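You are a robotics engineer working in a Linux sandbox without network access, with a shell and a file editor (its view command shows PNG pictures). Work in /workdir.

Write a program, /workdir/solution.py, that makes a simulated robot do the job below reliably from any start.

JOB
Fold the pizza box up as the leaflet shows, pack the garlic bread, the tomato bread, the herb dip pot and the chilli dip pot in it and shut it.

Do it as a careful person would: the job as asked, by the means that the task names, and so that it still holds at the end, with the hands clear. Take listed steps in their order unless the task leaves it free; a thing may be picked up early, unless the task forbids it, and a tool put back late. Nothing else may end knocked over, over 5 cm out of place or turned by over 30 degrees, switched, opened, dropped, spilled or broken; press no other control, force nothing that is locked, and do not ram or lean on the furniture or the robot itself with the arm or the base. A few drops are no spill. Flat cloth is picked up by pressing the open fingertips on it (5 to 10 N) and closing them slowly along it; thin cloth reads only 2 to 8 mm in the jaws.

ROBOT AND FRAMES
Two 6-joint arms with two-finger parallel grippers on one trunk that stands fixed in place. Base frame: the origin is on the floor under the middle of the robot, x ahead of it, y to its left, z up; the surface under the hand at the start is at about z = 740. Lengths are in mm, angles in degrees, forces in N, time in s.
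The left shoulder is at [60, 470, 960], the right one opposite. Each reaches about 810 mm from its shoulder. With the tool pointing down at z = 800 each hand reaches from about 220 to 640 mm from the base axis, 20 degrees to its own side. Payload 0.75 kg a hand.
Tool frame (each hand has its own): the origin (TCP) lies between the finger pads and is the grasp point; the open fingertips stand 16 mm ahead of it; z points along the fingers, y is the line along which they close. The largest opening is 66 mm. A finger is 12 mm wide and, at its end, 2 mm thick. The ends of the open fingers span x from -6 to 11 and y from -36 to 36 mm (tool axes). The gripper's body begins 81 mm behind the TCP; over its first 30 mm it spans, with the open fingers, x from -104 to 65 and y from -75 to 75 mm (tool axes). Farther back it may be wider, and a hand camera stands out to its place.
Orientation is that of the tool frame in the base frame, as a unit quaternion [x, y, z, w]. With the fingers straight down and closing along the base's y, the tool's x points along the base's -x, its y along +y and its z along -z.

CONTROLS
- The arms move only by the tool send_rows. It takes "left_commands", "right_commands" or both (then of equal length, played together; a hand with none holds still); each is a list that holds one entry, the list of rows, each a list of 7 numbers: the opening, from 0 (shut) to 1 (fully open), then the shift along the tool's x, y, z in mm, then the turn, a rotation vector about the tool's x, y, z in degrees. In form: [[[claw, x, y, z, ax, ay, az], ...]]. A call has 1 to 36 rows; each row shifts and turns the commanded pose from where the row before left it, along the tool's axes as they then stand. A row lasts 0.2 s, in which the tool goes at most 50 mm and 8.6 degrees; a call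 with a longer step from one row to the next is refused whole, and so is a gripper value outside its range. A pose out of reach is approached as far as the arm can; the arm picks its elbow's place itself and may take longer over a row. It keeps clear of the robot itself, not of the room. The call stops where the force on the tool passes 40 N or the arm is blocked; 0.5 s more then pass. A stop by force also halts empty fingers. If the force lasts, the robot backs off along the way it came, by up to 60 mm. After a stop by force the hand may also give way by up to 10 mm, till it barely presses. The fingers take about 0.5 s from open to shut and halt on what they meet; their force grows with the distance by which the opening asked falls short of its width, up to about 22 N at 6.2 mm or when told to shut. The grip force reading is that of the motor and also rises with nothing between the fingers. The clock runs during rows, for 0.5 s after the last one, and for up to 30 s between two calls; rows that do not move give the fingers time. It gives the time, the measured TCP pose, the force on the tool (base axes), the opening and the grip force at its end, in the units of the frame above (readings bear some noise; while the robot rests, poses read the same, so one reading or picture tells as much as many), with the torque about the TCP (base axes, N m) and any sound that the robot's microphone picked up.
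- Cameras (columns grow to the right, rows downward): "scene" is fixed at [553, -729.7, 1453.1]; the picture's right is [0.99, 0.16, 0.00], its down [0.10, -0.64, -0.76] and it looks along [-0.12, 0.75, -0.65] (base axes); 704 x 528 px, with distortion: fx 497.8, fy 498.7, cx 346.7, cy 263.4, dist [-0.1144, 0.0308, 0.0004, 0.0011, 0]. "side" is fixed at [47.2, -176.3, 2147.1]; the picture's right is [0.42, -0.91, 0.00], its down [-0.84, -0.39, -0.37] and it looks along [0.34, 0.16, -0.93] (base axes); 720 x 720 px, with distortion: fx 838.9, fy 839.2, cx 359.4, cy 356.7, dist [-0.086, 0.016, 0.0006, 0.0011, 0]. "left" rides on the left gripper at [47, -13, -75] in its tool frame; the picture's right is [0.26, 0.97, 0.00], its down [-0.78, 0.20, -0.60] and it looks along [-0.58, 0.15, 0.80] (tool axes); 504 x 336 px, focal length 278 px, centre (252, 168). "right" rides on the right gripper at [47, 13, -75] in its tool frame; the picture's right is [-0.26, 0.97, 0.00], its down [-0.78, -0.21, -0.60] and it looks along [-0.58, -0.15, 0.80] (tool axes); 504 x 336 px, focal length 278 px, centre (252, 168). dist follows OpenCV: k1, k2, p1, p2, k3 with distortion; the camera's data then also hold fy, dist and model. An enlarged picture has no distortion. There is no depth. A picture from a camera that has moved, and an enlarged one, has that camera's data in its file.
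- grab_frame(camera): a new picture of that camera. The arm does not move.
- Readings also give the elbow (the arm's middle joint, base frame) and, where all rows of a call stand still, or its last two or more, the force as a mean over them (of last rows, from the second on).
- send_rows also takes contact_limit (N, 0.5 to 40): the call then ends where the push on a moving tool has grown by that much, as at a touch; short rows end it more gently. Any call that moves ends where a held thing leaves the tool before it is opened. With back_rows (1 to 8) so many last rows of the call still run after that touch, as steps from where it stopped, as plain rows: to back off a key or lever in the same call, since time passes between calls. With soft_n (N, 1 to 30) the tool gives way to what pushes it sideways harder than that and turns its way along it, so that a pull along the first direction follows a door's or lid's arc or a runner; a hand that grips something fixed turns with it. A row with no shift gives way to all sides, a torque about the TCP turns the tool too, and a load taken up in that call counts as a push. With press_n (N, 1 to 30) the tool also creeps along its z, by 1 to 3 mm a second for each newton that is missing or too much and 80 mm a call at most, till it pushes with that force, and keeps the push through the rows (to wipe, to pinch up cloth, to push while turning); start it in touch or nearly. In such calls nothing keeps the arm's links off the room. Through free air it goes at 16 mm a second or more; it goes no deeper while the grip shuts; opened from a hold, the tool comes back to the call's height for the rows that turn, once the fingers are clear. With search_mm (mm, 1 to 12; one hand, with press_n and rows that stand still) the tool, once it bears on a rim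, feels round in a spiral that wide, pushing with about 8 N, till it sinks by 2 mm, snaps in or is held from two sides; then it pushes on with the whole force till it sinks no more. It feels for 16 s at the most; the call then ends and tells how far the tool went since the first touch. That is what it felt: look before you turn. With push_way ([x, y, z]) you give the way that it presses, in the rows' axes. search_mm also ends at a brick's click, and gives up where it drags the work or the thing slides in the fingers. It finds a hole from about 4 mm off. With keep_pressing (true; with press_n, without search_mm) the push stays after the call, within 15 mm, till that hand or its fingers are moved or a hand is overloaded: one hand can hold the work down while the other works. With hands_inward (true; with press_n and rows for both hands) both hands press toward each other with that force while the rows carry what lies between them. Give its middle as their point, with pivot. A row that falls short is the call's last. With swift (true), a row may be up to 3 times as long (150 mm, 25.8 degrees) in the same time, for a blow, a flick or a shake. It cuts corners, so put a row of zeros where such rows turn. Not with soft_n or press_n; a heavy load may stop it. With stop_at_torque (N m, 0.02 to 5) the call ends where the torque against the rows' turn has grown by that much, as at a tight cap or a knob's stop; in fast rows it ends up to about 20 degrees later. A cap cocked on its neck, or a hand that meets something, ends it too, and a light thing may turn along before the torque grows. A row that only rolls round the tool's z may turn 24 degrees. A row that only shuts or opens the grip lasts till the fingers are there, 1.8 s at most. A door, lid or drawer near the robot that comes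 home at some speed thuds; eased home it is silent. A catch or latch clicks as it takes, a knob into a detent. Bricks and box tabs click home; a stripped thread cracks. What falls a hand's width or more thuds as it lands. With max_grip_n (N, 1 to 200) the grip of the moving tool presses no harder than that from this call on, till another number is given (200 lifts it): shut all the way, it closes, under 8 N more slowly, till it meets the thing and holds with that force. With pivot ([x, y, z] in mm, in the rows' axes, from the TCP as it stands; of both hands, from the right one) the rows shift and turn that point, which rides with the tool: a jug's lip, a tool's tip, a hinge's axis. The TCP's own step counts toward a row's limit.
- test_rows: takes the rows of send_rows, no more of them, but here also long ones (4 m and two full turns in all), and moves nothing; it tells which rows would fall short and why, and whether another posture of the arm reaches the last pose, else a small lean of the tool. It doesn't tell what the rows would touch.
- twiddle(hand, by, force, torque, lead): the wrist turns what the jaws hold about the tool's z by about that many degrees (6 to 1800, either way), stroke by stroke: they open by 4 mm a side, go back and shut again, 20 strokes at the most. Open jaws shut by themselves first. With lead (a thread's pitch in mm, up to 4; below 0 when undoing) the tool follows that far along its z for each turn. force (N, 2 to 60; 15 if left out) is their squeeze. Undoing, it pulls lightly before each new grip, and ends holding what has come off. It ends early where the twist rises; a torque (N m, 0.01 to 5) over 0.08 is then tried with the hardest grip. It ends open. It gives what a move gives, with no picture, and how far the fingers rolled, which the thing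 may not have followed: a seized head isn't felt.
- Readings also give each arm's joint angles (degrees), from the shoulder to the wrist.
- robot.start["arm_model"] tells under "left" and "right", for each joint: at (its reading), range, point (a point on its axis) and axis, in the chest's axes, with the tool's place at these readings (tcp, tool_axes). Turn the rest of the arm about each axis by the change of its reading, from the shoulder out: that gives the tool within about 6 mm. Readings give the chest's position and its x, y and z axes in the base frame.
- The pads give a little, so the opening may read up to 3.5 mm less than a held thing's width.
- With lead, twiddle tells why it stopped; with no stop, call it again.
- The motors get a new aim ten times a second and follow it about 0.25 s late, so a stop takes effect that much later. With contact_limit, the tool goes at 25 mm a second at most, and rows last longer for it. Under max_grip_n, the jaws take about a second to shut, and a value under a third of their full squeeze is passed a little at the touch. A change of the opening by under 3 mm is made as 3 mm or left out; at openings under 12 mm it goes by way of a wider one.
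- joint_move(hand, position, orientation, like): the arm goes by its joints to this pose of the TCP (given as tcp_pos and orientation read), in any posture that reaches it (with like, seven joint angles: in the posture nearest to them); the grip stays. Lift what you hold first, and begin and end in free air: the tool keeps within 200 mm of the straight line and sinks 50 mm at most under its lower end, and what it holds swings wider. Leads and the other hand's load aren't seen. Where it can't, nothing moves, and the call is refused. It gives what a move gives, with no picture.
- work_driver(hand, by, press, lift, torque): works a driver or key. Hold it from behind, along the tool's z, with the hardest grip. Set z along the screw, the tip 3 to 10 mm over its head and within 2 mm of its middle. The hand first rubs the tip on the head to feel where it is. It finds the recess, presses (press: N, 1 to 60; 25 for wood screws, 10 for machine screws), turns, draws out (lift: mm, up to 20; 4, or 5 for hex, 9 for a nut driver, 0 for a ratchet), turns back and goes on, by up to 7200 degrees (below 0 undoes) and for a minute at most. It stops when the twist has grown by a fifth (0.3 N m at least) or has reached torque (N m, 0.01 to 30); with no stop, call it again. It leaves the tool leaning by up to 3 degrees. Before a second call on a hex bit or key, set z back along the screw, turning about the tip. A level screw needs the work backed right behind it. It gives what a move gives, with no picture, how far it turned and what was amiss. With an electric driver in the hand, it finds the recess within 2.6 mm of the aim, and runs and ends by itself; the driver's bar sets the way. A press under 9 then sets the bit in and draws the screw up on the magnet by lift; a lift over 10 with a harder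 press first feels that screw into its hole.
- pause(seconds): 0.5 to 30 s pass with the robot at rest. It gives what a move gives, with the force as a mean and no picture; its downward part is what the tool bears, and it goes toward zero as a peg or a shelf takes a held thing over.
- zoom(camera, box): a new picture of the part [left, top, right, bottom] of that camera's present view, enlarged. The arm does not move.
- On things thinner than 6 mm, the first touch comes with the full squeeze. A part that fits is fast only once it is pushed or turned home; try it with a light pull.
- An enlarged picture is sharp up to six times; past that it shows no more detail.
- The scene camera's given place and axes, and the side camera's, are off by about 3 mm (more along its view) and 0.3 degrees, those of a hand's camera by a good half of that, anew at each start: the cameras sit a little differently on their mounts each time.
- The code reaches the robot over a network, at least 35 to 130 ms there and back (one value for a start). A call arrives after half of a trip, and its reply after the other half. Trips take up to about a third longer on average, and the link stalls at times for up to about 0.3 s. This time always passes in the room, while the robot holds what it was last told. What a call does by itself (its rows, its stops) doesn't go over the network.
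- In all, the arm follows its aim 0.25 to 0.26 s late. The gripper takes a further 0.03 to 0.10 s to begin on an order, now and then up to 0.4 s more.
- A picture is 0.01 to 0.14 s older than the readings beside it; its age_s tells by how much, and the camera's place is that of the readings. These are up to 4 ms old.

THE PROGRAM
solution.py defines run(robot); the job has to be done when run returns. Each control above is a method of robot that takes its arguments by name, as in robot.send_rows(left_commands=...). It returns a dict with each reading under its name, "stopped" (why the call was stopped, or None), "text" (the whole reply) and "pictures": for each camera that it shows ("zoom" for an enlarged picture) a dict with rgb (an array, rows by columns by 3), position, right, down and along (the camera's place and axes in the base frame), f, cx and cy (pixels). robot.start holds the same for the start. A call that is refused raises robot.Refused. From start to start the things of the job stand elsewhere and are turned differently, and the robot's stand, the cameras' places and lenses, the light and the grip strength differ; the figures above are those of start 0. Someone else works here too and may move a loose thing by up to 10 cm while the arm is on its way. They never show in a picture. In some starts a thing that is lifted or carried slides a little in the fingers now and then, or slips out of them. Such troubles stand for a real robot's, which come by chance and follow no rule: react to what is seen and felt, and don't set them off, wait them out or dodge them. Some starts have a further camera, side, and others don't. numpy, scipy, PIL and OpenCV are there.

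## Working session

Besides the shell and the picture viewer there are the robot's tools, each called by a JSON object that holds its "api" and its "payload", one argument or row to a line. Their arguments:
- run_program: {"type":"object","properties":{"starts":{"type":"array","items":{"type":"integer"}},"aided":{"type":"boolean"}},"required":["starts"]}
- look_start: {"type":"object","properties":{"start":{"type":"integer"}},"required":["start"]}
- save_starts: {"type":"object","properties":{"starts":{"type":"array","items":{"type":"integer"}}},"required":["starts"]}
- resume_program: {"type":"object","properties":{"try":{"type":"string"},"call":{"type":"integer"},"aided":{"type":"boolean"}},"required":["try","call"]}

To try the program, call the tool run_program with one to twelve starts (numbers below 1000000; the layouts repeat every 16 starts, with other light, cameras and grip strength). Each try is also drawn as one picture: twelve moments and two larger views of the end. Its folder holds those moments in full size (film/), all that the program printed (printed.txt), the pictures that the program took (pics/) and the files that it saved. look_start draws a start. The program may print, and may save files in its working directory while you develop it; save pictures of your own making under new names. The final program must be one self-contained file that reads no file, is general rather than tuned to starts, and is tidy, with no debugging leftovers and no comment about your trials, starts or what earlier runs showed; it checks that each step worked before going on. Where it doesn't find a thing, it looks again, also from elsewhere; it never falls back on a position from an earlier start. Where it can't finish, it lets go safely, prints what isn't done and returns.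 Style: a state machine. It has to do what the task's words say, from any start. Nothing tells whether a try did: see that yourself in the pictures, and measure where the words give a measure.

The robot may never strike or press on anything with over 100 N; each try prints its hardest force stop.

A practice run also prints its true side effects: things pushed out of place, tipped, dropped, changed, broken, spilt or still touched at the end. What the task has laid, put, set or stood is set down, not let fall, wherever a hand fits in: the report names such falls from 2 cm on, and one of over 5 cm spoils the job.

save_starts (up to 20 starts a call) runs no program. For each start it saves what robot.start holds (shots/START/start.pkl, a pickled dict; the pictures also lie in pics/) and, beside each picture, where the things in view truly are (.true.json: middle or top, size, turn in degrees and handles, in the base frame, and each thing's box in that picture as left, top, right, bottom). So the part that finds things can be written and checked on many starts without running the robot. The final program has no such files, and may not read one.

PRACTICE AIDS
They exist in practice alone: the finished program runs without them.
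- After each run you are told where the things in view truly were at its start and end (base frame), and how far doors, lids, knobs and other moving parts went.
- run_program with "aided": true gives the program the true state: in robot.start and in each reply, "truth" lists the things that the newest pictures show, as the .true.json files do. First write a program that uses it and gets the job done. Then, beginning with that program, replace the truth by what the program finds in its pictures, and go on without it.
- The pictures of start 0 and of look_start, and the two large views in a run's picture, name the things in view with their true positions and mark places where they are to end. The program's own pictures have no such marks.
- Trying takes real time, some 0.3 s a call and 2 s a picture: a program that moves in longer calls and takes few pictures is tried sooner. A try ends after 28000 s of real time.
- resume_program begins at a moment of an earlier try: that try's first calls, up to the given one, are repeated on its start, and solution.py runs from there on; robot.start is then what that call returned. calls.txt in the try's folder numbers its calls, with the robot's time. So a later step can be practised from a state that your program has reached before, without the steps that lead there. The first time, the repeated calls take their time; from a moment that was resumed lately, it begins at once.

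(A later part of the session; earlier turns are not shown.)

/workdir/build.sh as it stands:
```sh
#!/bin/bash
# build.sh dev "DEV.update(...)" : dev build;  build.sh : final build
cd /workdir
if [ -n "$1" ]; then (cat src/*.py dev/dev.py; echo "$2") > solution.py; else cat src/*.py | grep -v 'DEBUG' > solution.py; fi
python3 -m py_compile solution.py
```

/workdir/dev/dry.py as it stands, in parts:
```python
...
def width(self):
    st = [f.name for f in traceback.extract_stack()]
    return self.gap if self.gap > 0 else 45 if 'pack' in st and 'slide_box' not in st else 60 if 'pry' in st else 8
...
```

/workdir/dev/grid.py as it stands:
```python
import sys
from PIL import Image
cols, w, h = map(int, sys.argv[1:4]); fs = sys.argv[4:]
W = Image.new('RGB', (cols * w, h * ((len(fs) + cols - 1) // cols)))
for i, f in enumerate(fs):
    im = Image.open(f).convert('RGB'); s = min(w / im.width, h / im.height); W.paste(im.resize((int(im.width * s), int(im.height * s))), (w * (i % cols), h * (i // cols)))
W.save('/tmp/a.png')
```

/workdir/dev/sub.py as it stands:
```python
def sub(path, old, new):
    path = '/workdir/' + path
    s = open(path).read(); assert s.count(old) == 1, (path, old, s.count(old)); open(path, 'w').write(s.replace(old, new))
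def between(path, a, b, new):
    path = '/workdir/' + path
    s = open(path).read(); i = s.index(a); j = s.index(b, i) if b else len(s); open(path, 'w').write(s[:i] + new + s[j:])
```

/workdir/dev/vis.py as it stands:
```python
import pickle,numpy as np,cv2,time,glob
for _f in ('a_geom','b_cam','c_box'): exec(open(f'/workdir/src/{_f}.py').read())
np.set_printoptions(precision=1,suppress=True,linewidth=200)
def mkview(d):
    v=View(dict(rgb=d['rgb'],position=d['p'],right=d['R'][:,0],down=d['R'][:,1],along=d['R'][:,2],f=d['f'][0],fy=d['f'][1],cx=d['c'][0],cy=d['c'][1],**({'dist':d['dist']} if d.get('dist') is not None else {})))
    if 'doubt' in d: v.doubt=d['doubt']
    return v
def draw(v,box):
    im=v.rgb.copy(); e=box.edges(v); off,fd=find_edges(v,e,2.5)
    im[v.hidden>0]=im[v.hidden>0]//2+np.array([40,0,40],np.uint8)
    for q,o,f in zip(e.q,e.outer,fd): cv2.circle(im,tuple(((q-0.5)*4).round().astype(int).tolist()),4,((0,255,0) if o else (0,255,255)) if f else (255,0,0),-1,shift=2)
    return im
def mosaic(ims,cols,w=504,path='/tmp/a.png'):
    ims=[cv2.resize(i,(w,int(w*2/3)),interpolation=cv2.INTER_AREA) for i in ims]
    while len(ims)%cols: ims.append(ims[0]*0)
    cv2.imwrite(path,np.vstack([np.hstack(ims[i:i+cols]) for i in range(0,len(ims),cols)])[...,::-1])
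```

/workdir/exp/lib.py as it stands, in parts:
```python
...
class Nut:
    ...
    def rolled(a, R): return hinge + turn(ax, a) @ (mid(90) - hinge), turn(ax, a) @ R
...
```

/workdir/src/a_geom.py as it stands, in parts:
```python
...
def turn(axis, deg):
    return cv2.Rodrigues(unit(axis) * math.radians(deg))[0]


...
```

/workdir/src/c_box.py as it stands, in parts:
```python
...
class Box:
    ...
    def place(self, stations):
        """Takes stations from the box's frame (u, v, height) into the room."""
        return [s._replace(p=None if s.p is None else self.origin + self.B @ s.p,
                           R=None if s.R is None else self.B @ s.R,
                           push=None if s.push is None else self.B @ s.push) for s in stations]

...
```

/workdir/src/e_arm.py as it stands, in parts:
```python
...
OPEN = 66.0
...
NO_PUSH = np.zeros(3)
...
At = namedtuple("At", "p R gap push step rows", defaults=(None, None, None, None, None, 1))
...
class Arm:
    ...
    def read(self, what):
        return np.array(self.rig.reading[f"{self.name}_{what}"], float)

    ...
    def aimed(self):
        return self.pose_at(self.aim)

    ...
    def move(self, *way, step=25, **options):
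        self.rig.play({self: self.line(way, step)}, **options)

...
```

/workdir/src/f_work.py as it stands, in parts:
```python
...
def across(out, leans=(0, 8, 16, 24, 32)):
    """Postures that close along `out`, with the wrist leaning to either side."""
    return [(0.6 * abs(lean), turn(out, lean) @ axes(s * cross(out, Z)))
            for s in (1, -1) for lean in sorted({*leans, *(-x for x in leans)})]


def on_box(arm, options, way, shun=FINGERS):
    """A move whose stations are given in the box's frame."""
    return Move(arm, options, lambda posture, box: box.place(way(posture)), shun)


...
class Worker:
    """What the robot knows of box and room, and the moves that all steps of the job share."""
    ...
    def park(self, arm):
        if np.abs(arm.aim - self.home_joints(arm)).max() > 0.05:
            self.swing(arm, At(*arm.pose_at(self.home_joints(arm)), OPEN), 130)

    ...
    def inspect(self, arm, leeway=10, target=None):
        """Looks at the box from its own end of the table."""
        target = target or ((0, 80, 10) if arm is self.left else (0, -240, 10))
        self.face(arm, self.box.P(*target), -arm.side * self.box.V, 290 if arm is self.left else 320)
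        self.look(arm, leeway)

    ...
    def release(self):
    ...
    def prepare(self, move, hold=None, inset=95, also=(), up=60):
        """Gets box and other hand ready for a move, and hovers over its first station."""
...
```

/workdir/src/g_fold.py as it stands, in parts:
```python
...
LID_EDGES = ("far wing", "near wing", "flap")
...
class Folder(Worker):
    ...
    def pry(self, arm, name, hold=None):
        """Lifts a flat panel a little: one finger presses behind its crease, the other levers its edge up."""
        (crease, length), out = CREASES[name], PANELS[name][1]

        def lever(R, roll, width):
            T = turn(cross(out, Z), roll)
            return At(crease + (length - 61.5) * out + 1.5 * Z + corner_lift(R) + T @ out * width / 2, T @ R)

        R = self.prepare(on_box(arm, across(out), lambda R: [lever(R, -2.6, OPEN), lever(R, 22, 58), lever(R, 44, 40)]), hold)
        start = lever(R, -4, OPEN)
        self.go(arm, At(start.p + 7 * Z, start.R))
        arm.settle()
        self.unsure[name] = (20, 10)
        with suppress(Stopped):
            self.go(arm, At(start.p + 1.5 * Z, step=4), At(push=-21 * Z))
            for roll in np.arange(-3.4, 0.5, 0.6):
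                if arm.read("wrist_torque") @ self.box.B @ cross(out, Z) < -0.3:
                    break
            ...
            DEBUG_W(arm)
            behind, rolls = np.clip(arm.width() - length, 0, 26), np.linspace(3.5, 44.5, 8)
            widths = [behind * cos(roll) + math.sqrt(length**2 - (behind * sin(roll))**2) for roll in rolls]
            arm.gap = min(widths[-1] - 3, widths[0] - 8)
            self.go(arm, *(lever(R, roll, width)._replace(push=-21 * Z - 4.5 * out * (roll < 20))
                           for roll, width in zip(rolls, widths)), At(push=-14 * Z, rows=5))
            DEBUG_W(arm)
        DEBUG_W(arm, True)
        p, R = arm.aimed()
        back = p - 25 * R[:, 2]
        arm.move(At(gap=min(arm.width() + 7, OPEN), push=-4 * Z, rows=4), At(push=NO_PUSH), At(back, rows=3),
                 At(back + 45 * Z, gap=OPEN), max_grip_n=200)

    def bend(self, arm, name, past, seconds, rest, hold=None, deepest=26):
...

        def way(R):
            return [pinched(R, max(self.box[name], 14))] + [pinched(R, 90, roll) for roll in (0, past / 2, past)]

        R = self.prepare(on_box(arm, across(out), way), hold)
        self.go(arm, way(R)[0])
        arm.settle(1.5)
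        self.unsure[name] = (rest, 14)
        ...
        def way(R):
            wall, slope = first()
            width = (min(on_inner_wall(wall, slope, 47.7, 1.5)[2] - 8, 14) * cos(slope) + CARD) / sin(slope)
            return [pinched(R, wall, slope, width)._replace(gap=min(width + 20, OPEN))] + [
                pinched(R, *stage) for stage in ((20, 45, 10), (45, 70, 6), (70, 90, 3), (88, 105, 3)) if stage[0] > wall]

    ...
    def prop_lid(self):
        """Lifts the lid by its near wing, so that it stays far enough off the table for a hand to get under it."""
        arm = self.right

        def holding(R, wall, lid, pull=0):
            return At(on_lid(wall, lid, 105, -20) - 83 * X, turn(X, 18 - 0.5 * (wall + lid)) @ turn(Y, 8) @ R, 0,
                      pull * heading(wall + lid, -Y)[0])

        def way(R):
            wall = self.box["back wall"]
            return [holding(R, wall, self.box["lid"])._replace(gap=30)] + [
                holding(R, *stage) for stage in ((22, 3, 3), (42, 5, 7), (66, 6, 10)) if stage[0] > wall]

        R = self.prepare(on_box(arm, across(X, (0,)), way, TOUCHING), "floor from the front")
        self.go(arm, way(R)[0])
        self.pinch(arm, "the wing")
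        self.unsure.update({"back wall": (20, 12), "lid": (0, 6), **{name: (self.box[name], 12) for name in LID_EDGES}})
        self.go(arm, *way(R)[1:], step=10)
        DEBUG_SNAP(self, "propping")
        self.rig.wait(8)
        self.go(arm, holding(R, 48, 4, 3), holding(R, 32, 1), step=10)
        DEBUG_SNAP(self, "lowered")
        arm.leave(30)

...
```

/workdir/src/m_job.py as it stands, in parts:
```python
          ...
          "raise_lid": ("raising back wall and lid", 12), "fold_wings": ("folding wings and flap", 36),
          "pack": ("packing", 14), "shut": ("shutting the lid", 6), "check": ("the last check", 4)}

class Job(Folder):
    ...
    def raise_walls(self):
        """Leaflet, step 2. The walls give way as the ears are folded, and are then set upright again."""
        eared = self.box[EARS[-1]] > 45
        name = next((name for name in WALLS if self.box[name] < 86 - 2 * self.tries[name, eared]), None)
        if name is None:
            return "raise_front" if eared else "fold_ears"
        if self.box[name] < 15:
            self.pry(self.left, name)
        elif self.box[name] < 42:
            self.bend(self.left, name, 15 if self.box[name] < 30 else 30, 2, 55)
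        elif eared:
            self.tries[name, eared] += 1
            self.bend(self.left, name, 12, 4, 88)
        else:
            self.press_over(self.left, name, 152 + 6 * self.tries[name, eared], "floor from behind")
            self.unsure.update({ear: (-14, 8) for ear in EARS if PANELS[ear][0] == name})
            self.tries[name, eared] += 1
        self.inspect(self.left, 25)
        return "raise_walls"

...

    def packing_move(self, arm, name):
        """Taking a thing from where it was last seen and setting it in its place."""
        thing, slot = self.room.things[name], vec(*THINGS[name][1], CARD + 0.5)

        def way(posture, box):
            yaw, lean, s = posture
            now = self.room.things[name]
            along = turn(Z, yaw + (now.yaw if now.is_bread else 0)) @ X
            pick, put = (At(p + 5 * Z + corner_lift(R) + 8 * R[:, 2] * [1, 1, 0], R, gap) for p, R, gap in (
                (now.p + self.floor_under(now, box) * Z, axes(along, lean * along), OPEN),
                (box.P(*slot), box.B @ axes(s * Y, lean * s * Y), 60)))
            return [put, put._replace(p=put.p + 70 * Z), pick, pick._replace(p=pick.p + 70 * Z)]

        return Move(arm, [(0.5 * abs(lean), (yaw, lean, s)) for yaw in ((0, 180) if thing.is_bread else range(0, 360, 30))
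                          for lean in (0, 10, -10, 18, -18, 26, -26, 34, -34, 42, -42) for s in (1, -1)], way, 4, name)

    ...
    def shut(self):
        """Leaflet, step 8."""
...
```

```bash
cd /workdir && cat dev/dev.py dev/dry.py dev/log.sh dev/why.py dev/looks.py; ls runs | tail -12; nproc
```

```text
# development helpers, appended after the src modules
import pickle, os, time, glob, sys, types, traceback
np.set_printoptions(precision=1, suppress=True, linewidth=200)
DEV = dict(stop=None, resume=None, max_trouble=3, until=None)
class _Halt(BaseException): pass
import builtins
_log = open('log.txt', 'w')
def print(*a, **k):
    s = ' '.join(map(str, a)); _log.write(s + '\n'); _log.flush()
    if s.startswith(('While', 'Not done', 'The box', 'HALT')): builtins.print(s[:200])
def DEBUG(*a):
    if a: print(*a)
_call = Rig.call
_seen = Counter()
def _logged(self, control, **kw):
    self.n = n = getattr(self, 'n', 0) + 1
    try: r = _call(self, control, **kw)
    except Stopped as e:
        print('  STOP', n, control, str(e)[:250].replace('(the readings are from after the stop); the commanded pose is now the measured one', '')); raise
    except self.robot.Refused as e:
        self.n -= 1; print('  REFUSED', n, control, str(e)[:150]); raise
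    if r.get('pictures') and 'truth' in r: self.tr = {t['name']: t for t in r['truth']}
    if r.get('stopped'): print('  STOP', self.n, r['stopped'][:150])
    for l in r['text'].split('\n'):
        if l.strip() and not l.startswith(('left_', 'right_', 'time_s', 'chest', 'stops so far', 'left joints', 'right joints')) and control not in ('grab_frame', 'zoom'):
            key = ''.join(c for c in l if not c.isdigit())[:25]
            _seen[key] += 1
            if _seen[key] < 6 or 'heard' in l: print('  >>', self.n, l[:220])
    return r
Rig.call = _logged
SHORT = {'base': 'tip', 'near wall': 'nW', 'far wall': 'fW', 'near front ear': 'nFE', 'far front ear': 'fFE', 'near back ear': 'nBE', 'far back ear': 'fBE', 'front wall': 'FW', 'wall top': 'WT', 'inner wall': 'IW', 'back wall': 'BW', 'lid': 'lid', 'near wing': 'nWg', 'far wing': 'fWg', 'flap': 'flap'}
def _true(rig):
    T = getattr(rig, 'tr', {}); out = {}
    for name in NAMES:
        k = 'pizza box ' + name.replace('near wall', 'right side').replace('far wall', 'left side').replace('near', 'right').replace('far', 'left').replace('wing', 'lid wing').replace('flap', 'lid flap')
        if k in T and 'now' in T[k]: out[name] = T[k]['now']
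    b = T.get('pizza box')
    if b: out['base'] = b['tilt']; out['pose'] = vec(*b['centre'][:2], b['yaw'] % 360 - 180)
    return out
def _plain(v): return dict(rgb=v.rgb, p=v.p, R=v.R, f=v.f, c=v.c, dist=v.dist, doubt=v.doubt)
_view = Arm.view
def _keep(self):
    self.last = _view(self); return self.last
Arm.view = _keep
def DEBUG_LOOK(job, arm, seen, leeway, views=None):
    T = _true(job.rig); b = seen.box; n = job.rig.n
    pickle.dump(dict(views=[_plain(v) for v in views or [arm.last]], before=job.box.state, leeway=leeway, unsure=job.unsure, after=b.state, true=T), open(f'look_{n:04d}.pkl', 'wb'))
    show = [k for k in NAMES if k in job.unsure or (k in T and abs(T[k] - b[k]) > (12 if 'ear' in k else 5) and not (job.locked and k in ('wall top', 'inner wall')))]
    print(f"  look {n} {arm.name[0] if arm else '*'} {seen.share:.2f}/{seen.count}", b.state[:3], 'err', (b.state[:3] - T['pose']) if 'pose' in T else '',
          ' '.join(f"{SHORT[k]} {b[k]:.0f}" + (f"/{T[k]:.0f}" if k in T else '') for k in show))
_w = []
def DEBUG_W(arm, end=False):
    _w.append(round(arm.width(), 1))
    if end: print('   w', *_w); _w.clear()
def DEBUG_MISS(job, arm): print('   miss', (arm.pose()[0] - arm.aimed()[0]) @ job.box.B, 'F', arm.read('contact_force') @ job.box.B)
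def snap(job, P, half=170, cam='side'):
    rig = job.rig; v = View(DEV['pics0'][cam]); q = v.project(np.array(P, float)); w, h = v.size
    r = half * v.f[0] / np.linalg.norm(P - v.p)
    return rig.call('zoom', camera=cam, box=[int(max(0, q[0] - r * w / h)), int(max(0, q[1] - r)), int(min(w, q[0] + r * w / h)), int(min(h, q[1] + r))])
def DEBUG_SNAP(job, tag):
    if not hasattr(job.rig, 'tr'): return
    T = {}
    for cam in ('side', 'scene'): snap(job, job.box.P(0, -50, 80), 190, cam); T.update(_true(job.rig))
    print('  snap', job.rig.n, tag, T.get('pose'), ' '.join(f"{SHORT[k]} {T[k]:.0f}" for k in NAMES if k in T and 'ear' not in k))
def tell(job, tag, arm=None, at=(0, 60, 30), half=150, cams=('side',)):
    T = {}
    for cam in cams: snap(job, job.box.P(*at), half, cam); T.update(_true(job.rig))
    s = f"{job.rig.n} {tag} {T.get('pose')} " + ' '.join(f"{SHORT[k]} {T[k]:.0f}" for k in NAMES if k in T and abs(T[k]) > 0.6)
    if arm: s += f" | p{(arm.pose()[0] - job.box.origin) @ job.box.B} d{(arm.pose()[0] - arm.aimed()[0]) @ job.box.B} w{arm.width()} F{(arm.read('contact_force') @ job.box.B).round()}"
    print(s)
def DEBUG_TELL(job, *a, **k):
    if hasattr(job.rig, 'tr'): tell(job, *a, **k)
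def DEBUG_SURVEY(job, seen): print('survey', job.box.state[:3], seen.share, seen.count, _true(job.rig).get('pose'))
def DEBUG_ROOM(job, found):
    print('edge', job.room.edge, *[f"{t.name[:4]} {t.x:.0f},{t.y:.0f},{t.yaw:.0f} s{t.score:.2f};" for t in found])
    pickle.dump(([_plain(v) for v in job.views], job.box.state), open('survey.pkl', 'wb'))
    h = (job.room.distance < 0).sum(2); cv2.imwrite('room.png', cv2.resize(cv2.applyColorMap((h * 6).astype(np.uint8), cv2.COLORMAP_JET)[::-1, ::-1], None, fx=4, fy=4, interpolation=0))
def DEBUG_THING(job, t):
    T = getattr(job.rig, 'tr', {}).get(t.name)
    pickle.dump(dict(views=[_plain(a.last) for a in job.rig.arms], box=job.box.state, seen=tuple(t), true=T), open(f'thing_{job.rig.n:04d}.pkl', 'wb'))
    print(f"  thing {job.rig.n} {t.name[:4]} {t.x:.0f},{t.y:.0f},{t.yaw:.0f} s{t.score:.2f}", T and (T['centre'], T['yaw'], T['tilt']))
def _reg():
    m = types.ModuleType('devmod'); sys.modules['devmod'] = m
    for k, v in list(globals().items()):
        if isinstance(v, type) and v.__module__ in (__name__, 'devmod', 'builtins') and k in ('Job', 'Folder', 'Worker', 'Rig', 'Arm', 'View', 'Box', 'Room', 'Thing'): v.__module__ = 'devmod'; setattr(m, k, v)
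def DEBUG_START(job):
    DEV['t0'] = time.time(); DEV['troubles'] = 0
    if DEV['resume']:
        _reg(); robot = DEV['robot']
        if isinstance(DEV['resume'], list):
            def far(c):
                r = pickle.load(open(glob.glob(f'/workdir/runs/{c[0]}*/state_{c[1]}.pkl')[0], 'rb'))[0].rig.reading
                return abs(r['time_s'] - robot.start['time_s']) + sum(np.abs(np.subtract(r[k], robot.start[k])).sum() for k in ('left_tcp_pos', 'right_tcp_pos'))
            DEV['resume'] = min(DEV['resume'], key=far)
        run, n = DEV['resume']; print('resume', run, n)
        old, state, DEV['pics0'] = pickle.load(open(glob.glob(f'/workdir/runs/{run}*/state_{n}.pkl')[0], 'rb'))
        job.__dict__.update(old.__dict__); job.rig.robot, job.rig.reading = robot, robot.start
        r = Room(); job.room.x, job.room.y, job.room.z = r.x, r.y, r.z
        if 'exp' in DEV: DEV['exp'](job); raise _Halt
        return state
    DEV['pics0'] = {k: v for k, v in job.rig.robot.start['pictures'].items() if k in ('side', 'scene')}
    return 'survey'
def DEBUG_STATE(job, state):
    rig = job.rig; n = getattr(rig, 'n', 0)
    if n and state != 'find_things':
        _reg(); robot, rig.robot = rig.robot, None
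        keep = [a.__dict__.pop('last', None) for a in rig.arms]; big = {k: job.room.__dict__.pop(k) for k in 'xyz'}
        job.room.distance = job.room.distance.astype(np.float32); sc = job.scene; job.scene = sc.placed(sc.p, sc.R)
        for k in ('rgb', 'smooth', 'light', 'warm', 'hidden', 'card', 'table', 'evidence'): job.scene.__dict__.pop(k, None)
        pickle.dump((job, state, DEV['pics0']), open(f'state_{n}.pkl', 'wb')); rig.robot = robot; job.room.__dict__.update(big)
        for a, k in zip(rig.arms, keep): a.last = k
    print(f"== {state} @{n} t={rig.reading['time_s']:.0f} real={time.time() - DEV['t0']:.0f}", flush=True)
    if state == DEV['until']:
        if 'then' in DEV: DEV['then'](job)
        raise _Halt
def DEBUG_TROUBLE(job):
    print('   at', ' < '.join(f.name for f in traceback.extract_tb(sys.exc_info()[2])[:0:-1]))
    try: DEBUG_SNAP(job, 'trouble')
    except Exception as e: print(e)
    DEV['troubles'] += 1
    if DEV['troubles'] > DEV['max_trouble']: raise _Halt
_run = run
def run(robot):
    DEV['robot'] = robot
    if DEV['resume']: Job.__init__ = lambda self, robot: None
    try: _run(robot)
    except _Halt: print('HALT')
    except Exception: print(traceback.format_exc()); raise
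"""dry run of the planning from a saved state: dry.py run call [until]"""
import sys, os, glob, time
os.makedirs('/tmp/dry', exist_ok=True); os.chdir('/tmp/dry')
__name__ = 'devmod'
for f in sorted(glob.glob('/workdir/src/*.py')) + ['/workdir/dev/dev.py']: exec(compile(open(f).read(), f, 'exec'))
def print(*a, **k): builtins.print(*a)
DEV.update(resume=(sys.argv[1], int(sys.argv[2])), until=(sys.argv[3:] or [None])[0], max_trouble=0)
class Robot:
    class Refused(Exception): pass
    start = dict(time_s=0)
def call(self, control, **kw):
    self.n += 1
    if control == 'send_rows':
        for k, v in kw.items():
            if k.endswith('commands'):
                rows = np.array(v[0]); assert len(rows) <= 36 and np.linalg.norm(rows[:, 1:4], axis=1).max() <= 50 and np.linalg.norm(rows[:, 4:], axis=1).max() <= 8.6
        self.reading['time_s'] += 0.2 * len(rows) + 0.5
    return dict(stopped=None, text='')
Rig.call = call
Arm.joints = lambda self: self.aim
def width(self):
    st = [f.name for f in traceback.extract_stack()]
    return self.gap if self.gap > 0 else 45 if 'pack' in st and 'slide_box' not in st else 60 if 'pry' in st else 8
Arm.width = width
Arm.read = lambda self, what: np.zeros(3)
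def look(self, arm, leeway=4):
    self.rig.n += 1; self.box = self.box.folded({k: v[0] for k, v in self.unsure.items()}); self.unsure = {}
Worker.look = look
Job.find_thing = lambda self, *a: True
_tabs = Folder.press_tabs_home
Folder.press_tabs_home = lambda self: _tabs(self) or True
DEBUG_TELL = DEBUG_SNAP = DEBUG_MISS = DEBUG_W = lambda *a: None
def DEBUG_STATE(job, state):
    print(f"== {state} @{job.rig.n} t={job.rig.reading['time_s']:.0f} cpu={time.time() - DEV['t0']:.0f}", job.box.state[:3])
    if state == DEV['until']: raise _Halt
if os.environ.get('EXTRA'): exec(open(os.environ['EXTRA']).read())
run(Robot())
#!/bin/bash
# log.sh [run] : the log without plain looks
R=$(ls -d /workdir/runs/$1* | tail -1)
grep -v "^  look.*] *$" $R/log.txt | sed -e 's/ real=[0-9]*//' -e 's/\[ */[/g' -e 's/  */ /g' | cut -c1-${2:-170}
# EXTRA for dry.py: prints what limits each chosen posture
_pf = Worker.posture_for
def limits(self, move, posture, box, with_other=True):
    arm = move.arm; q = None; worst = {}
    surface, others = box.surface(), self.other_balls(arm)
    for st in move.way(posture, box):
        q = arm.solve(st.p, st.R, q, rounds=2)
        if q is None: return 'unreachable'
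        b = arm.balls(q, OPEN if st.gap is None else st.gap)
        d = dict(low=np.degrees((q - LOW).min()), high=np.degrees((HIGH - q).min()), q5=np.degrees(q[4] - 0.09), elbow=np.degrees(0.8 * (q[2] - 0.4)),
                 room=self.room.clearance(b, RADII, move.but) + 3, table=(b[:, 2] - RADII - TABLE)[FINGERS:].min() + 3,
                 box=(cdist(b[move.shun:], surface).min(1) - RADII[move.shun:]).min() + 3)
        if others is not None: d['other'] = (cdist(b, others) - RADII - RADII[:, None]).min() + 3
        for k, v in d.items(): worst[k] = min(worst.get(k, 99), v)
    return ' '.join(f'{k} {v:.0f}' for k, v in worst.items() if v < 15)
def posture_for(self, move):
    try: p = _pf(self, move)
    except Trouble:
        c = self.choose(move, self.box, None)
        print('   NO ROOM; without other:', c is not NO_CHOICE and limits(self, move, c.posture, self.box)); raise
    s = limits(self, move, p, self.box)
    if s: print('     limits', traceback.extract_stack()[-3].name, traceback.extract_stack()[-4].name, s)
    return p
Worker.posture_for = posture_for
import sys; exec(open('/workdir/dev/vis.py').read())
ims=[]
for a in sys.argv[1:]:
    run,n=a.split(':'); d=pickle.load(open(glob.glob(f'/workdir/runs/{run}*/look_{int(n):04d}.pkl')[0],'rb'))
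    for v in d['views']:
        im=draw(mkview(v),Box(d['after'])); cv2.putText(im,a,(4,16),0,0.5,(255,255,0),1); ims.append(im)
mosaic(ims,min(3,len(ims)) if len(ims)!=4 else 2)
084_start0
085_start1
085_start2
085_start5
085_start8
086_start1
086_start2
086_start5
086_start8
087_start3
088_start1
089_start0
2
```

```bash
cd /workdir && dev/log.sh 089 200 | tail -60; ls runs/089_start0 | grep state
```

```text
resume 075_start0 424
== fold_wings @424 t=925
 posture right 9 5
 look 430 r 1.00/54 [391.9 126.5 0. ] err [1.9 1.5 0. ] tip 6/0 BW 0/0 lid 2/0
 w 61.3 46.5 46.5
 astray right [-4.3 -18.3 -35.7]
 look 448 r 0.96/195 [392.6 124.9 -1.8] err [1.6 0.9 0.2] fWg 12/14
== fold_wings @448 t=965
 posture right 9 5
 look 454 r 1.00/52 [393.3 125.9 -2.1] err [2.3 1.9 -0.1] tip 3/0 BW 0/0 lid 1/0
 w 57.7 47.3 47.3
 astray right [-4.7 -19.6 -35.6]
 look 468 r 0.93/185 [395.9 122.5 -4.6] err [0.9 1.5 -0.6] fWg 40/39
== fold_wings @468 t=1002
slide [395.9 122.5 -4.6] to [420. 155. 0.]
 look 472 l 0.97/31 [397.3 123.9 -4.8] err [2.3 2.9 -0.8] BW 15/0 lid -3
 pinch the front wall 8.7
 posture right 11 0
 look 483 r 0.95/35 [421.7 154.6 0.6] err [1.7 2.6 -0.4] tip 6/1
 w 2.2
 look 491 r 0.93/198 [423.9 151.6 -1.7] err [1.9 0.6 0.3] fWg 63/61
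== fold_wings @491 t=1054
 miss [-3.2 -2.9 -8.3] F [5.4 2.9 10.7]
 look 501 r 0.96/207 [423.9 151.6 -1.9] err [1.9 0.6 0.1] fWg 104/103
== fold_wings @501 t=1085
 w 59.4 46.8 46.8
 look 519 r 0.95/217 [420.5 155.3 1. ] err [1.5 1.3 0. ] nWg 28/28
== fold_wings @519 t=1120
 w 2.2
 look 529 r 0.97/212 [420.7 154.9 1. ] err [1.7 0.9 0. ] nWg 61/59
== fold_wings @529 t=1150
 miss [-2.4 -3. -7.3] F [-2. 0.5 6.6]
 look 539 r 0.98/247 [420.7 155.1 1. ] err [1.7 1.1 0. ] nWg 103/102
== fold_wings @539 t=1181
 w 2.0
 look 551 r 0.98/252 [420.6 156. 1.1] err [2.6 2. 0.1] flap 60/60
== fold_wings @551 t=1207
 miss [-5.3 -2.8 -8.9] F [-1.7 -2.4 5.3]
 look 561 r 0.98/271 [420.5 156.4 1.1] err [2.5 2.4 0.1] flap 102/103
== fold_wings @561 t=1233
 look 565 r 0.93/336 [420.2 155.8 1.1] err [1.2 1.8 0.1] BW 2/0 lid -0/1
slide [420.2 155.8 1.1] to [375. 110. 0.]
 pinch the front wall 8.7
 pinch the wing 2.2
 snap 585 propping [368. 99. 3.] tip 2 fW 89 FW 90 IW 96 BW 74 lid -6 flap 96
 snap 589 lowered [368. 101. 3.] tip 0 fW 89 FW 90 IW 96 BW 28 lid 9 flap 95
 look 592 r 0.90/203 [369.2 103.9 2.8] err [1.2 2.9 -0.2] BW 21/23 lid 1 nWg 39 fWg 103 flap 98/95
== fold_wings @592 t=1301
 look 598 r 0.33/3 [376.8 106.1 7.1] err [9.8 8.1 4.1] tip 6/18 BW 0/18 nWg 39/97
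While folding wings and flap: the box does not look as expected
 at look < hover < prepare < bend < fold_wings
 snap 600 trouble [367. 98. 3.] tip 18 fW 89 BW 18 lid 0 fWg 102 flap 95
 look 614 * 0.89/775 [369.7 106.2 3.6] err [2.7 2.2 -0.4] BW 19/18 lid -5/-3 nWg 39/97
== fold_wings @614 t=1350
 look 618 r 0.27/3 [377.1 107.4 7.7] err [10.1 7.4 3.7] tip 6/16 BW 0/16 nWg 39/97
While folding wings and flap: the box does not look as expected
 at look < hover < prepare < bend < fold_wings
 snap 620 trouble [367. 100. 4.] tip 16 fW 89 BW 16 lid 0 fWg 102 flap 95
HALT
state_424.pkl
state_448.pkl
state_468.pkl
state_491.pkl
state_501.pkl
state_519.pkl
state_529.pkl
state_539.pkl
state_551.pkl
state_561.pkl
state_592.pkl
state_614.pkl
```

```bash
cd /workdir && ls runs/089_start0/pics | grep -E '^58[3-9]' | grep png; python3 dev/grid.py 2 600 450 $(ls runs/089_start0/pics/58[4-5]*.png runs/089_start0/pics/58[8-9]*.png)
```

```text
ls: cannot access 'runs/089_start0/pics/58[4-5]*.png': No such file or directory
ls: cannot access 'runs/089_start0/pics/58[8-9]*.png': No such file or directory
Traceback (most recent call last):
AttributeError: '_idat' object has no attribute 'fileno'

During handling of the above exception, another exception occurred:

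Traceback (most recent call last):
  File "/workdir/dev/grid.py", line 7, in <module>
    W.save('/tmp/a.png')
    ~~~~~~^^^^^^^^^^^^^^
ValueError: cannot write empty image
```

View /tmp/a.png

```bash
cd /workdir && ls runs/089_start0/pics | grep png | tail -22 | tr '\n' ' '
```

```text
602_right.png 613_right.png 615_right.png 623_right.png 627_right.png 630_left.png 637_left.png 642_right.png 647_zoom.png 648_zoom.png 651_zoom.png 652_zoom.png 655_right.png 661_right.png 662_zoom.png 663_zoom.png 671_scene.png 673_left.png 676_right.png 681_right.png 682_zoom.png 683_zoom.png 
```

```bash
cd /workdir && cd runs/089_start0/pics && python3 ../../../dev/grid.py 2 600 450 647_zoom.png 648_zoom.png 651_zoom.png 652_zoom.png
```

```text
(no output)
```

View /tmp/a.png

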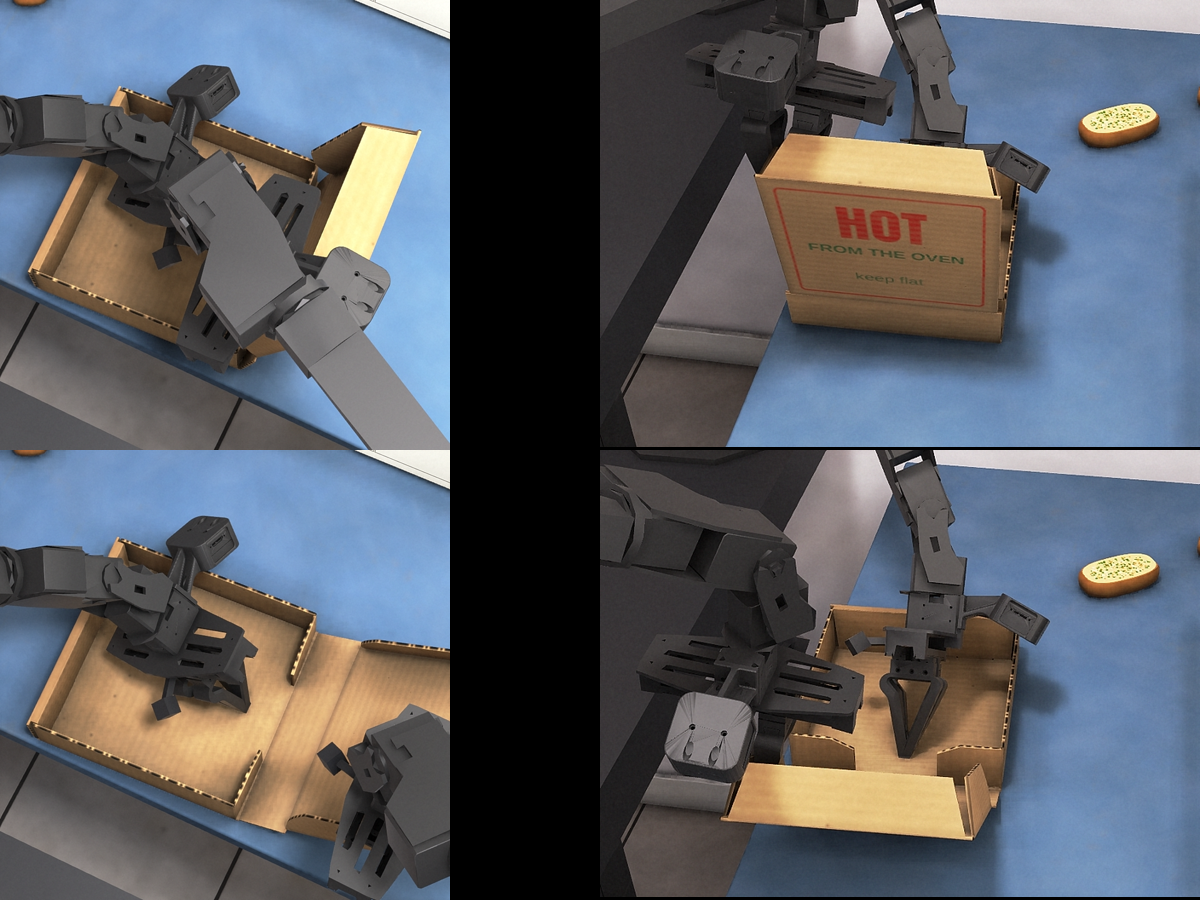

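```bash
cd /workdir && cp -r src backup/src_089 && python3 - <<'E'
exec(open('dev/sub.py').read())
sub('src/g_fold.py', """        R = self.prepare(on_box(arm, across(out), lambda R: [lever(R, -2.6, OPEN), lever(R, 22, 58), lever(R, 44, 40)]), hold)
""", """        def way(R):
            over = lever(R, -2.6, OPEN)
            return [over, lever(R, 22, 58), lever(R, 44, 40), over._replace(p=over.p + 60 * Z, gap=OPEN)]

        R = self.prepare(on_box(arm, across(out), way), hold)
""")
sub('src/g_fold.py', """        p, R = arm.aimed()
        back = p - 25 * R[:, 2]
        arm.move(At(gap=min(arm.width() + 7, OPEN), push=-4 * Z, rows=4), At(push=NO_PUSH), At(back, rows=3),
                 At(back + 45 * Z, gap=OPEN), max_grip_n=200)
""", """        p, rolled = arm.aimed()
        arm.move(At(gap=min(arm.width() + 7, OPEN), push=-4 * Z, rows=4), At(push=NO_PUSH), At(p - 12 * rolled[:, 2], rows=3),
                 *self.box.place(way(R)[-1:]), max_grip_n=200)
""")
sub('src/g_fold.py', "turn(X, 18 - 0.5 * (wall + lid))", "turn(X, 18 - 0.68 * (wall + lid))")
sub('src/g_fold.py', """"lid": (0, 6), **{name: (self.box[name], 12) for name in LID_EDGES}})""", """"lid": (0, 6), "flap": (self.box["flap"] - 3, 5)})""")
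sub('src/m_job.py', """        if name is None:
            self.release()
            self.park(self.left)
            self.inspect(self.right, 15)
            if self.box["back wall"] + self.box["lid"] > 10:
                return "pack"
            self.prop_lid()
        elif self.box[name] < 15:""", """        if name is None:
            return "lift_lid_off"
        if self.box[name] < 15:""")
sub('src/m_job.py', """    def packing_move(self""", """    def lift_lid_off(self):
        \"\"\"Leaves the lid standing off the table, ready to be shut.\"\"\"
        self.release()
        self.park(self.left)
        self.inspect(self.right, 15)
        if self.box["back wall"] + self.box["lid"] > 10:
            return "pack"
        self.prop_lid()
        return "lift_lid_off"

    def packing_move(self""")
sub('src/m_job.py', """          "pack": ("packing", 14),""", """          "lift_lid_off": ("lifting the lid off the table", 6), "pack": ("packing", 14),""")
E
EXTRA=/workdir/dev/why.py python3 dev/dry.py 075_start0 424 2>&1 | cut -c1-150 | head -70
```

```text
resume 075_start0 424
== fold_wings @424 t=0 cpu=0 [390.7 126.4   0.2]
   posture right 9 5
     limits prepare pry other 9
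== fold_wings @446 t=31 cpu=1 [390.7 126.4   0.2]
slide [390.7 126.4   0.2] to [420. 155.   0.]
   pinch the front wall 8
   posture right 11 0
     limits prepare bend high 11
== fold_wings @469 t=78 cpu=1 [420. 155.   0.]
== fold_wings @479 t=99 cpu=1 [420. 155.   0.]
     limits prepare pry high 13
== fold_wings @497 t=128 cpu=2 [420. 155.   0.]
== fold_wings @507 t=150 cpu=2 [420. 155.   0.]
== fold_wings @517 t=171 cpu=2 [420. 155.   0.]
== fold_wings @527 t=189 cpu=2 [420. 155.   0.]
== fold_wings @537 t=205 cpu=2 [420. 155.   0.]
== lift_lid_off @537 t=205 cpu=2 [420. 155.   0.]
== pack @541 t=213 cpu=2 [420. 155.   0.]
== pack @555 t=238 cpu=2 [420. 155.   0.]
     limits run run high 13
== pack @568 t=263 cpu=3 [420. 155.   0.]
slide [420. 155.   0.] to [375.  65.   0.]
   pinch the front wall 8
     limits run run high 15
== pack @593 t=313 cpu=4 [375.  65.   0.]
== pack @606 t=334 cpu=5 [375.  65.   0.]
== shut @606 t=334 cpu=5 [375.  65.   0.]
slide [375.  65.   0.] to [375. 185.   0.]
   pinch the front wall 8
   pinch the front wall 8
== check @642 t=408 cpu=5 [375. 185.   0.]
The box is folded, packed and shut.
```

```bash
cd /workdir && cat > dev/why2.py <<'E'
exec(open('/workdir/dev/why.py').read())
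_rel = Worker.release
def release(self):
    was = self.holding; _rel(self)
    if was == 'lid': self.unsure['back wall'] = (2, 12)
Worker.release = release
E
EXTRA=/workdir/dev/why2.py python3 dev/dry.py 089_start0 561 2>&1 | cut -c1-150 | head -30; ./build.sh dev "DEV.update(max_trouble=2, resume=('089_start0',561))"
```

```text
resume 089_start0 561
== fold_wings @561 t=0 cpu=0 [420.5 156.4   1.1]
== lift_lid_off @561 t=0 cpu=0 [420.5 156.4   1.1]
slide [420.5 156.4   1.1] to [375.  65.   0.]
   pinch the front wall 8
     limits prepare prop_lid high 13
   pinch the wing 8
== lift_lid_off @586 t=49 cpu=0 [375.  65.   0.]
== pack @590 t=61 cpu=1 [375.  65.   0.]
== pack @604 t=86 cpu=1 [375.  65.   0.]
     limits run run high 13
== pack @617 t=113 cpu=2 [375.  65.   0.]
     limits run run high 15
== pack @631 t=140 cpu=2 [375.  65.   0.]
== pack @644 t=161 cpu=2 [375.  65.   0.]
== shut @644 t=161 cpu=2 [375.  65.   0.]
slide [375.  65.   0.] to [375. 200.   0.]
   pinch the front wall 8
   pinch the front wall 8
== check @680 t=235 cpu=2 [375. 200.   0.]
The box is folded, packed and shut.
```

{"api": "resume_program", "payload": {
  "try": "089_start0",
  "call": 561,
  "aided": true
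}}

```text
start 0: the program ran to its end; ended at 1860 s after 328 calls; force stops 0; side effects: none; picture: runs/090_start0/film.png
truly, at the start (base frame, mm): pizza box middle [421.0, 93.0, 741.0], turned 170.0 degrees; garlic bread middle [545.0, 350.0, 750.0], turned -57.0 degrees; pizza box inside top [421.0, 91.0, 743.0], turned 170.0 degrees; tomato bread middle [670.0, 433.0, 750.0], turned -63.0 degrees; herb dip pot middle [491.0, -306.0, 751.0], turned -114.0 degrees; chilli dip pot middle [623.0, -308.0, 751.0], turned -76.0 degrees; pizza box right front ear middle [328.0, 233.0, 741.0], turned to -0.0 degrees (shut 90.0, open 0.0); pizza box front wall middle [441.0, 212.0, 741.0], turned to -0.0 degrees (shut 90.0, open 0.0); pizza box wall top middle [446.0, 239.0, 741.0], turned to -0.0 degrees (shut 90.0, open 0.0); pizza box inner wall middle [450.0, 265.0, 741.0], turned to 0.0 degrees (shut 90.0, open 0.0); pizza box right side middle [307.0, 112.0, 741.0], turned to 0.0 degrees (shut 90.0, open 0.0); pizza box lid middle [382.0, -140.0, 741.0], turned to 0.0 degrees (shut 90.0, open 0.0); pizza box right lid wing middle [277.0, -126.0, 741.0], turned to 0.0 degrees (shut 90.0, open 0.0); pizza box back wall middle [401.0, -26.0, 741.0], turned to -0.0 degrees (shut 90.0, open 0.0); pizza box right back ear middle [287.0, -7.0, 741.0], turned to 0.0 degrees (shut 90.0, open 0.0); pizza box lid flap middle [364.0, -250.0, 741.0], turned to 0.0 degrees (shut 90.0, open 0.0)
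truly, at the end (base frame, mm): pizza box middle [388.0, 204.0, 741.0], turned -176.0 degrees; garlic bread middle [420.0, 231.0, 753.0], turned -175.0 degrees; pizza box inside top [388.0, 203.0, 743.0], turned -176.0 degrees; tomato bread middle [354.0, 222.0, 753.0], turned 4.0 degrees; herb dip pot middle [428.0, 150.0, 754.0], turned 160.0 degrees; chilli dip pot middle [358.0, 149.0, 754.0], turned -7.0 degrees; pizza box wall top middle [381.0, 298.0, 790.0], turned to 80.8 degrees (shut 90.0, open 0.0); pizza box front wall middle [381.0, 301.0, 766.0], turned to 89.5 degrees (shut 90.0, open 0.0); pizza box inner wall middle [382.0, 294.0, 767.0], turned to 98.3 degrees (shut 90.0, open 0.0); pizza box left front ear middle [444.0, 302.0, 766.0], turned to 89.6 degrees (shut 90.0, open 0.0); pump barrel middle [405.0, -492.0, 794.0], turned -90.0 degrees; pump plunger middle [405.0, -438.0, 811.0], turned -90.0 degrees; pump barrel middle [405.0, -382.0, 794.0], turned -90.0 degrees; pizza box lid flap middle [392.0, 143.0, 971.0], turned to -1.9 degrees (shut 90.0, open 0.0); pizza box right side middle [297.0, 198.0, 766.0], turned to 90.5 degrees (shut 90.0, open 0.0); pump plunger middle [405.0, -548.0, 811.0], turned -90.0 degrees
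truly, parts that move: pizza box right front ear turns from 90 (shut) to 0 (open) degrees: -0 at the start, -0 to 90.8 on the way, 89.6 at the end; pizza box front wall turns from 90 (shut) to 0 (open) degrees: -0 at the start, -0 to 90.5 on the way, 89.5 at the end; pizza box wall top turns from 90 (shut) to 0 (open) degrees: -0 at the start, -0 to 84.4 on the way, 80.8 at the end; pizza box inner wall turns from 90 (shut) to 0 (open) degrees: 0 at the start, 0 to 99.4 on the way, 98.3 at the end; pizza box right side turns from 90 (shut) to 0 (open) degrees: 0 at the start, 0 to 91.5 on the way, 90.5 at the end; pizza box lid turns from 90 (shut) to 0 (open) degrees: 0 at the start, -2.3 to 93.5 on the way, 67.6 at the end; pizza box right lid wing turns from 90 (shut) to 0 (open) degrees: 0 at the start, 0 to 172 on the way, 97.4 at the end; pizza box back wall turns from 90 (shut) to 0 (open) degrees: -0 at the start, -0 to 91.1 on the way, 83.9 at the end
While shutting the lid: the box does not look as expected
Not done: shutting the lid, the last check
```

```bash
cd /workdir && dev/log.sh 090 200 | head -70
```

```text
resume 089_start0 561
== fold_wings @561 t=1233
== lift_lid_off @561 t=1233
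 look 565 r 0.93/336 [420.3 155.6 1.1] err [1.3 1.6 0.1] BW 2/0 lid -0/1
slide [420.3 155.6 1.1] to [375. 65. 0.]
 pinch the front wall 8.7
 pinch the wing 2.2
 snap 585 propping [368. 54. 3.] tip 2 fW 89 FW 90 IW 97 BW 73 lid -2 flap 103
 snap 589 lowered [367. 55. 2.] tip 0 fW 89 FW 90 IW 97 BW 26 lid 12 flap 103
== lift_lid_off @590 t=1296
 look 594 r 0.95/265 [367.1 58. 2.2] err [0.1 2. 0.2] BW 21/22 lid 3/2 flap 99/103
== pack @594 t=1308
 thing 597 garl 550,353,35 s0.92 ([545.0, 350.0, 750.0], -57.0, 0)
 thing 599 garl 550,353,32 s0.77 ([545.0, 350.0, 750.0], -57.0, 0)
 w 43.1
 w 40.3
 thing 617 garl 403,81,94 s0.79 ([400.0, 81.0, 753.0], -177.0, 0)
== pack @617 t=1342
 thing 619 toma 674,436,28 s0.91 ([670.0, 433.0, 750.0], -63.0, 0)
 thing 621 toma 694,406,20 s0.50 ([694.0, 396.0, 750.0], -67.0, 0)
== pack @621 t=1350
 thing 623 toma 702,392,24 s0.91 ([697.0, 391.0, 750.0], -68.0, 0)
 posture left 5 9
 thing 625 toma 702,394,22 s0.89 ([697.0, 391.0, 750.0], -68.0, 0)
 w 42.6
 w 39.8
 thing 643 toma 337,76,90 s0.83 ([334.0, 76.0, 753.0], 2.0, 0)
== pack @643 t=1384
 thing 646 herb 489,-303,0 s0.91 ([491.0, -306.0, 751.0], -114.0, 0)
 thing 648 herb 489,-303,0 s0.85 ([491.0, -306.0, 751.0], -114.0, 0)
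 w 49.8
 w 49.8
 thing 666 herb 408,9,0 s0.85 ([405.0, 4.0, 754.0], 158.0, 0)
== pack @666 t=1419
 thing 668 chil 620,-306,0 s0.92 ([623.0, -308.0, 751.0], -76.0, 0)
 thing 670 chil 621,-306,0 s0.62 ([623.0, -308.0, 751.0], -76.0, 0)
 w 51.2
 w 51.2
 thing 688 chil 338,12,0 s0.80 ([335.0, 4.0, 754.0], -9.0, 0)
== pack @688 t=1447
== shut @688 t=1447
slide [369.4 59.6 2.2] to [375. 185. 0.]
 pinch the front wall 8.7
 pinch the front wall 8.7
 snap 710 wall up [374. 177. 0.] tip 0 FW 90 WT 82 IW 99 BW 90 lid 20 fWg 102
 snap 717 ajar [378. 178. 1.] tip 0 FW 90 WT 81 IW 98 BW 91 lid 63 flap 102
 look 719 l 0.92/101 [380.5 180.1 0.7] err [2.5 2.1 -0.3] BW 93/90 lid 62/64
 miss [-1.2 -2. 0.8] F [1.1 -1. 2.6]
 snap 723 pressed [377. 178. 1.] tip 0 FW 90 WT 81 IW 98 BW 90 lid 89 flap 102
 miss [-4.3 1.6 -4.9] F [0.8 -0.5 2.9]
 look 730 l 0.73/45 [373. 205.2 0. ] err [4. 3.2 0. ] BW 27 lid 84
== shut @730 t=1535
 look 732 l 1.00/31 [372.4 205.8 -0. ] err [3.4 3.8 -0. ] lid 84/56
 pinch the front wall 8.7
 snap 741 wall up [369. 200. 0.] tip 0 FW 90 WT 81 IW 99 BW 90 lid 44 fWg 102
 snap 748 ajar [374. 202. 1.] tip 0 FW 90 WT 81 IW 98 BW 91 lid 76 flap 86
 look 750 l 0.94/115 [378.3 205.2 0.8] err [3.3 2.2 -0.2] BW 93/91 lid 74/76 flap 101/86
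 miss [-0.3 -3.5 3.5] F [-0.5 -0.4 9.9]
 snap 754 pressed [375. 203. 1.] tip 0 FW 90 WT 81 IW 98 BW 90 lid 89 fWg 102 flap 11
 miss [-0.3 -3.3 2.9] F [1. -0.2 13.8]
 look 761 l 0.76/47 [379.2 224.8 0.8] err [4.2 20.8 -0.2] BW 26 lid 77 flap 101/11
== shut @761 t=1599
 look 763 l 0.81/17 [377.1 213.7 -0.3] err [2.1 9.7 -1.3] lid 77/56
 pinch the front wall 8.7
 snap 772 wall up [375. 207. 1.] tip 0 FW 90 WT 82 IW 99 BW 91 lid 41
 snap 779 ajar [380. 211. 1.] tip 0 FW 90 WT 81 IW 98 BW 91 lid 78 flap 5
 look 781 l 0.60/89 [387.4 209.8 1.7] err [6.4 -1.2 0.7] fW 95/89 BW 96/90 lid 84/89 flap 101/5
While shutting the lid: the box does not look as expected
 at look < hover < press_lid_shut < shut
 snap 783 trouble [381. 211. 1.] tip 0 fW 89 WT 81 BW 90 lid 89 fWg 102 flap 5
```

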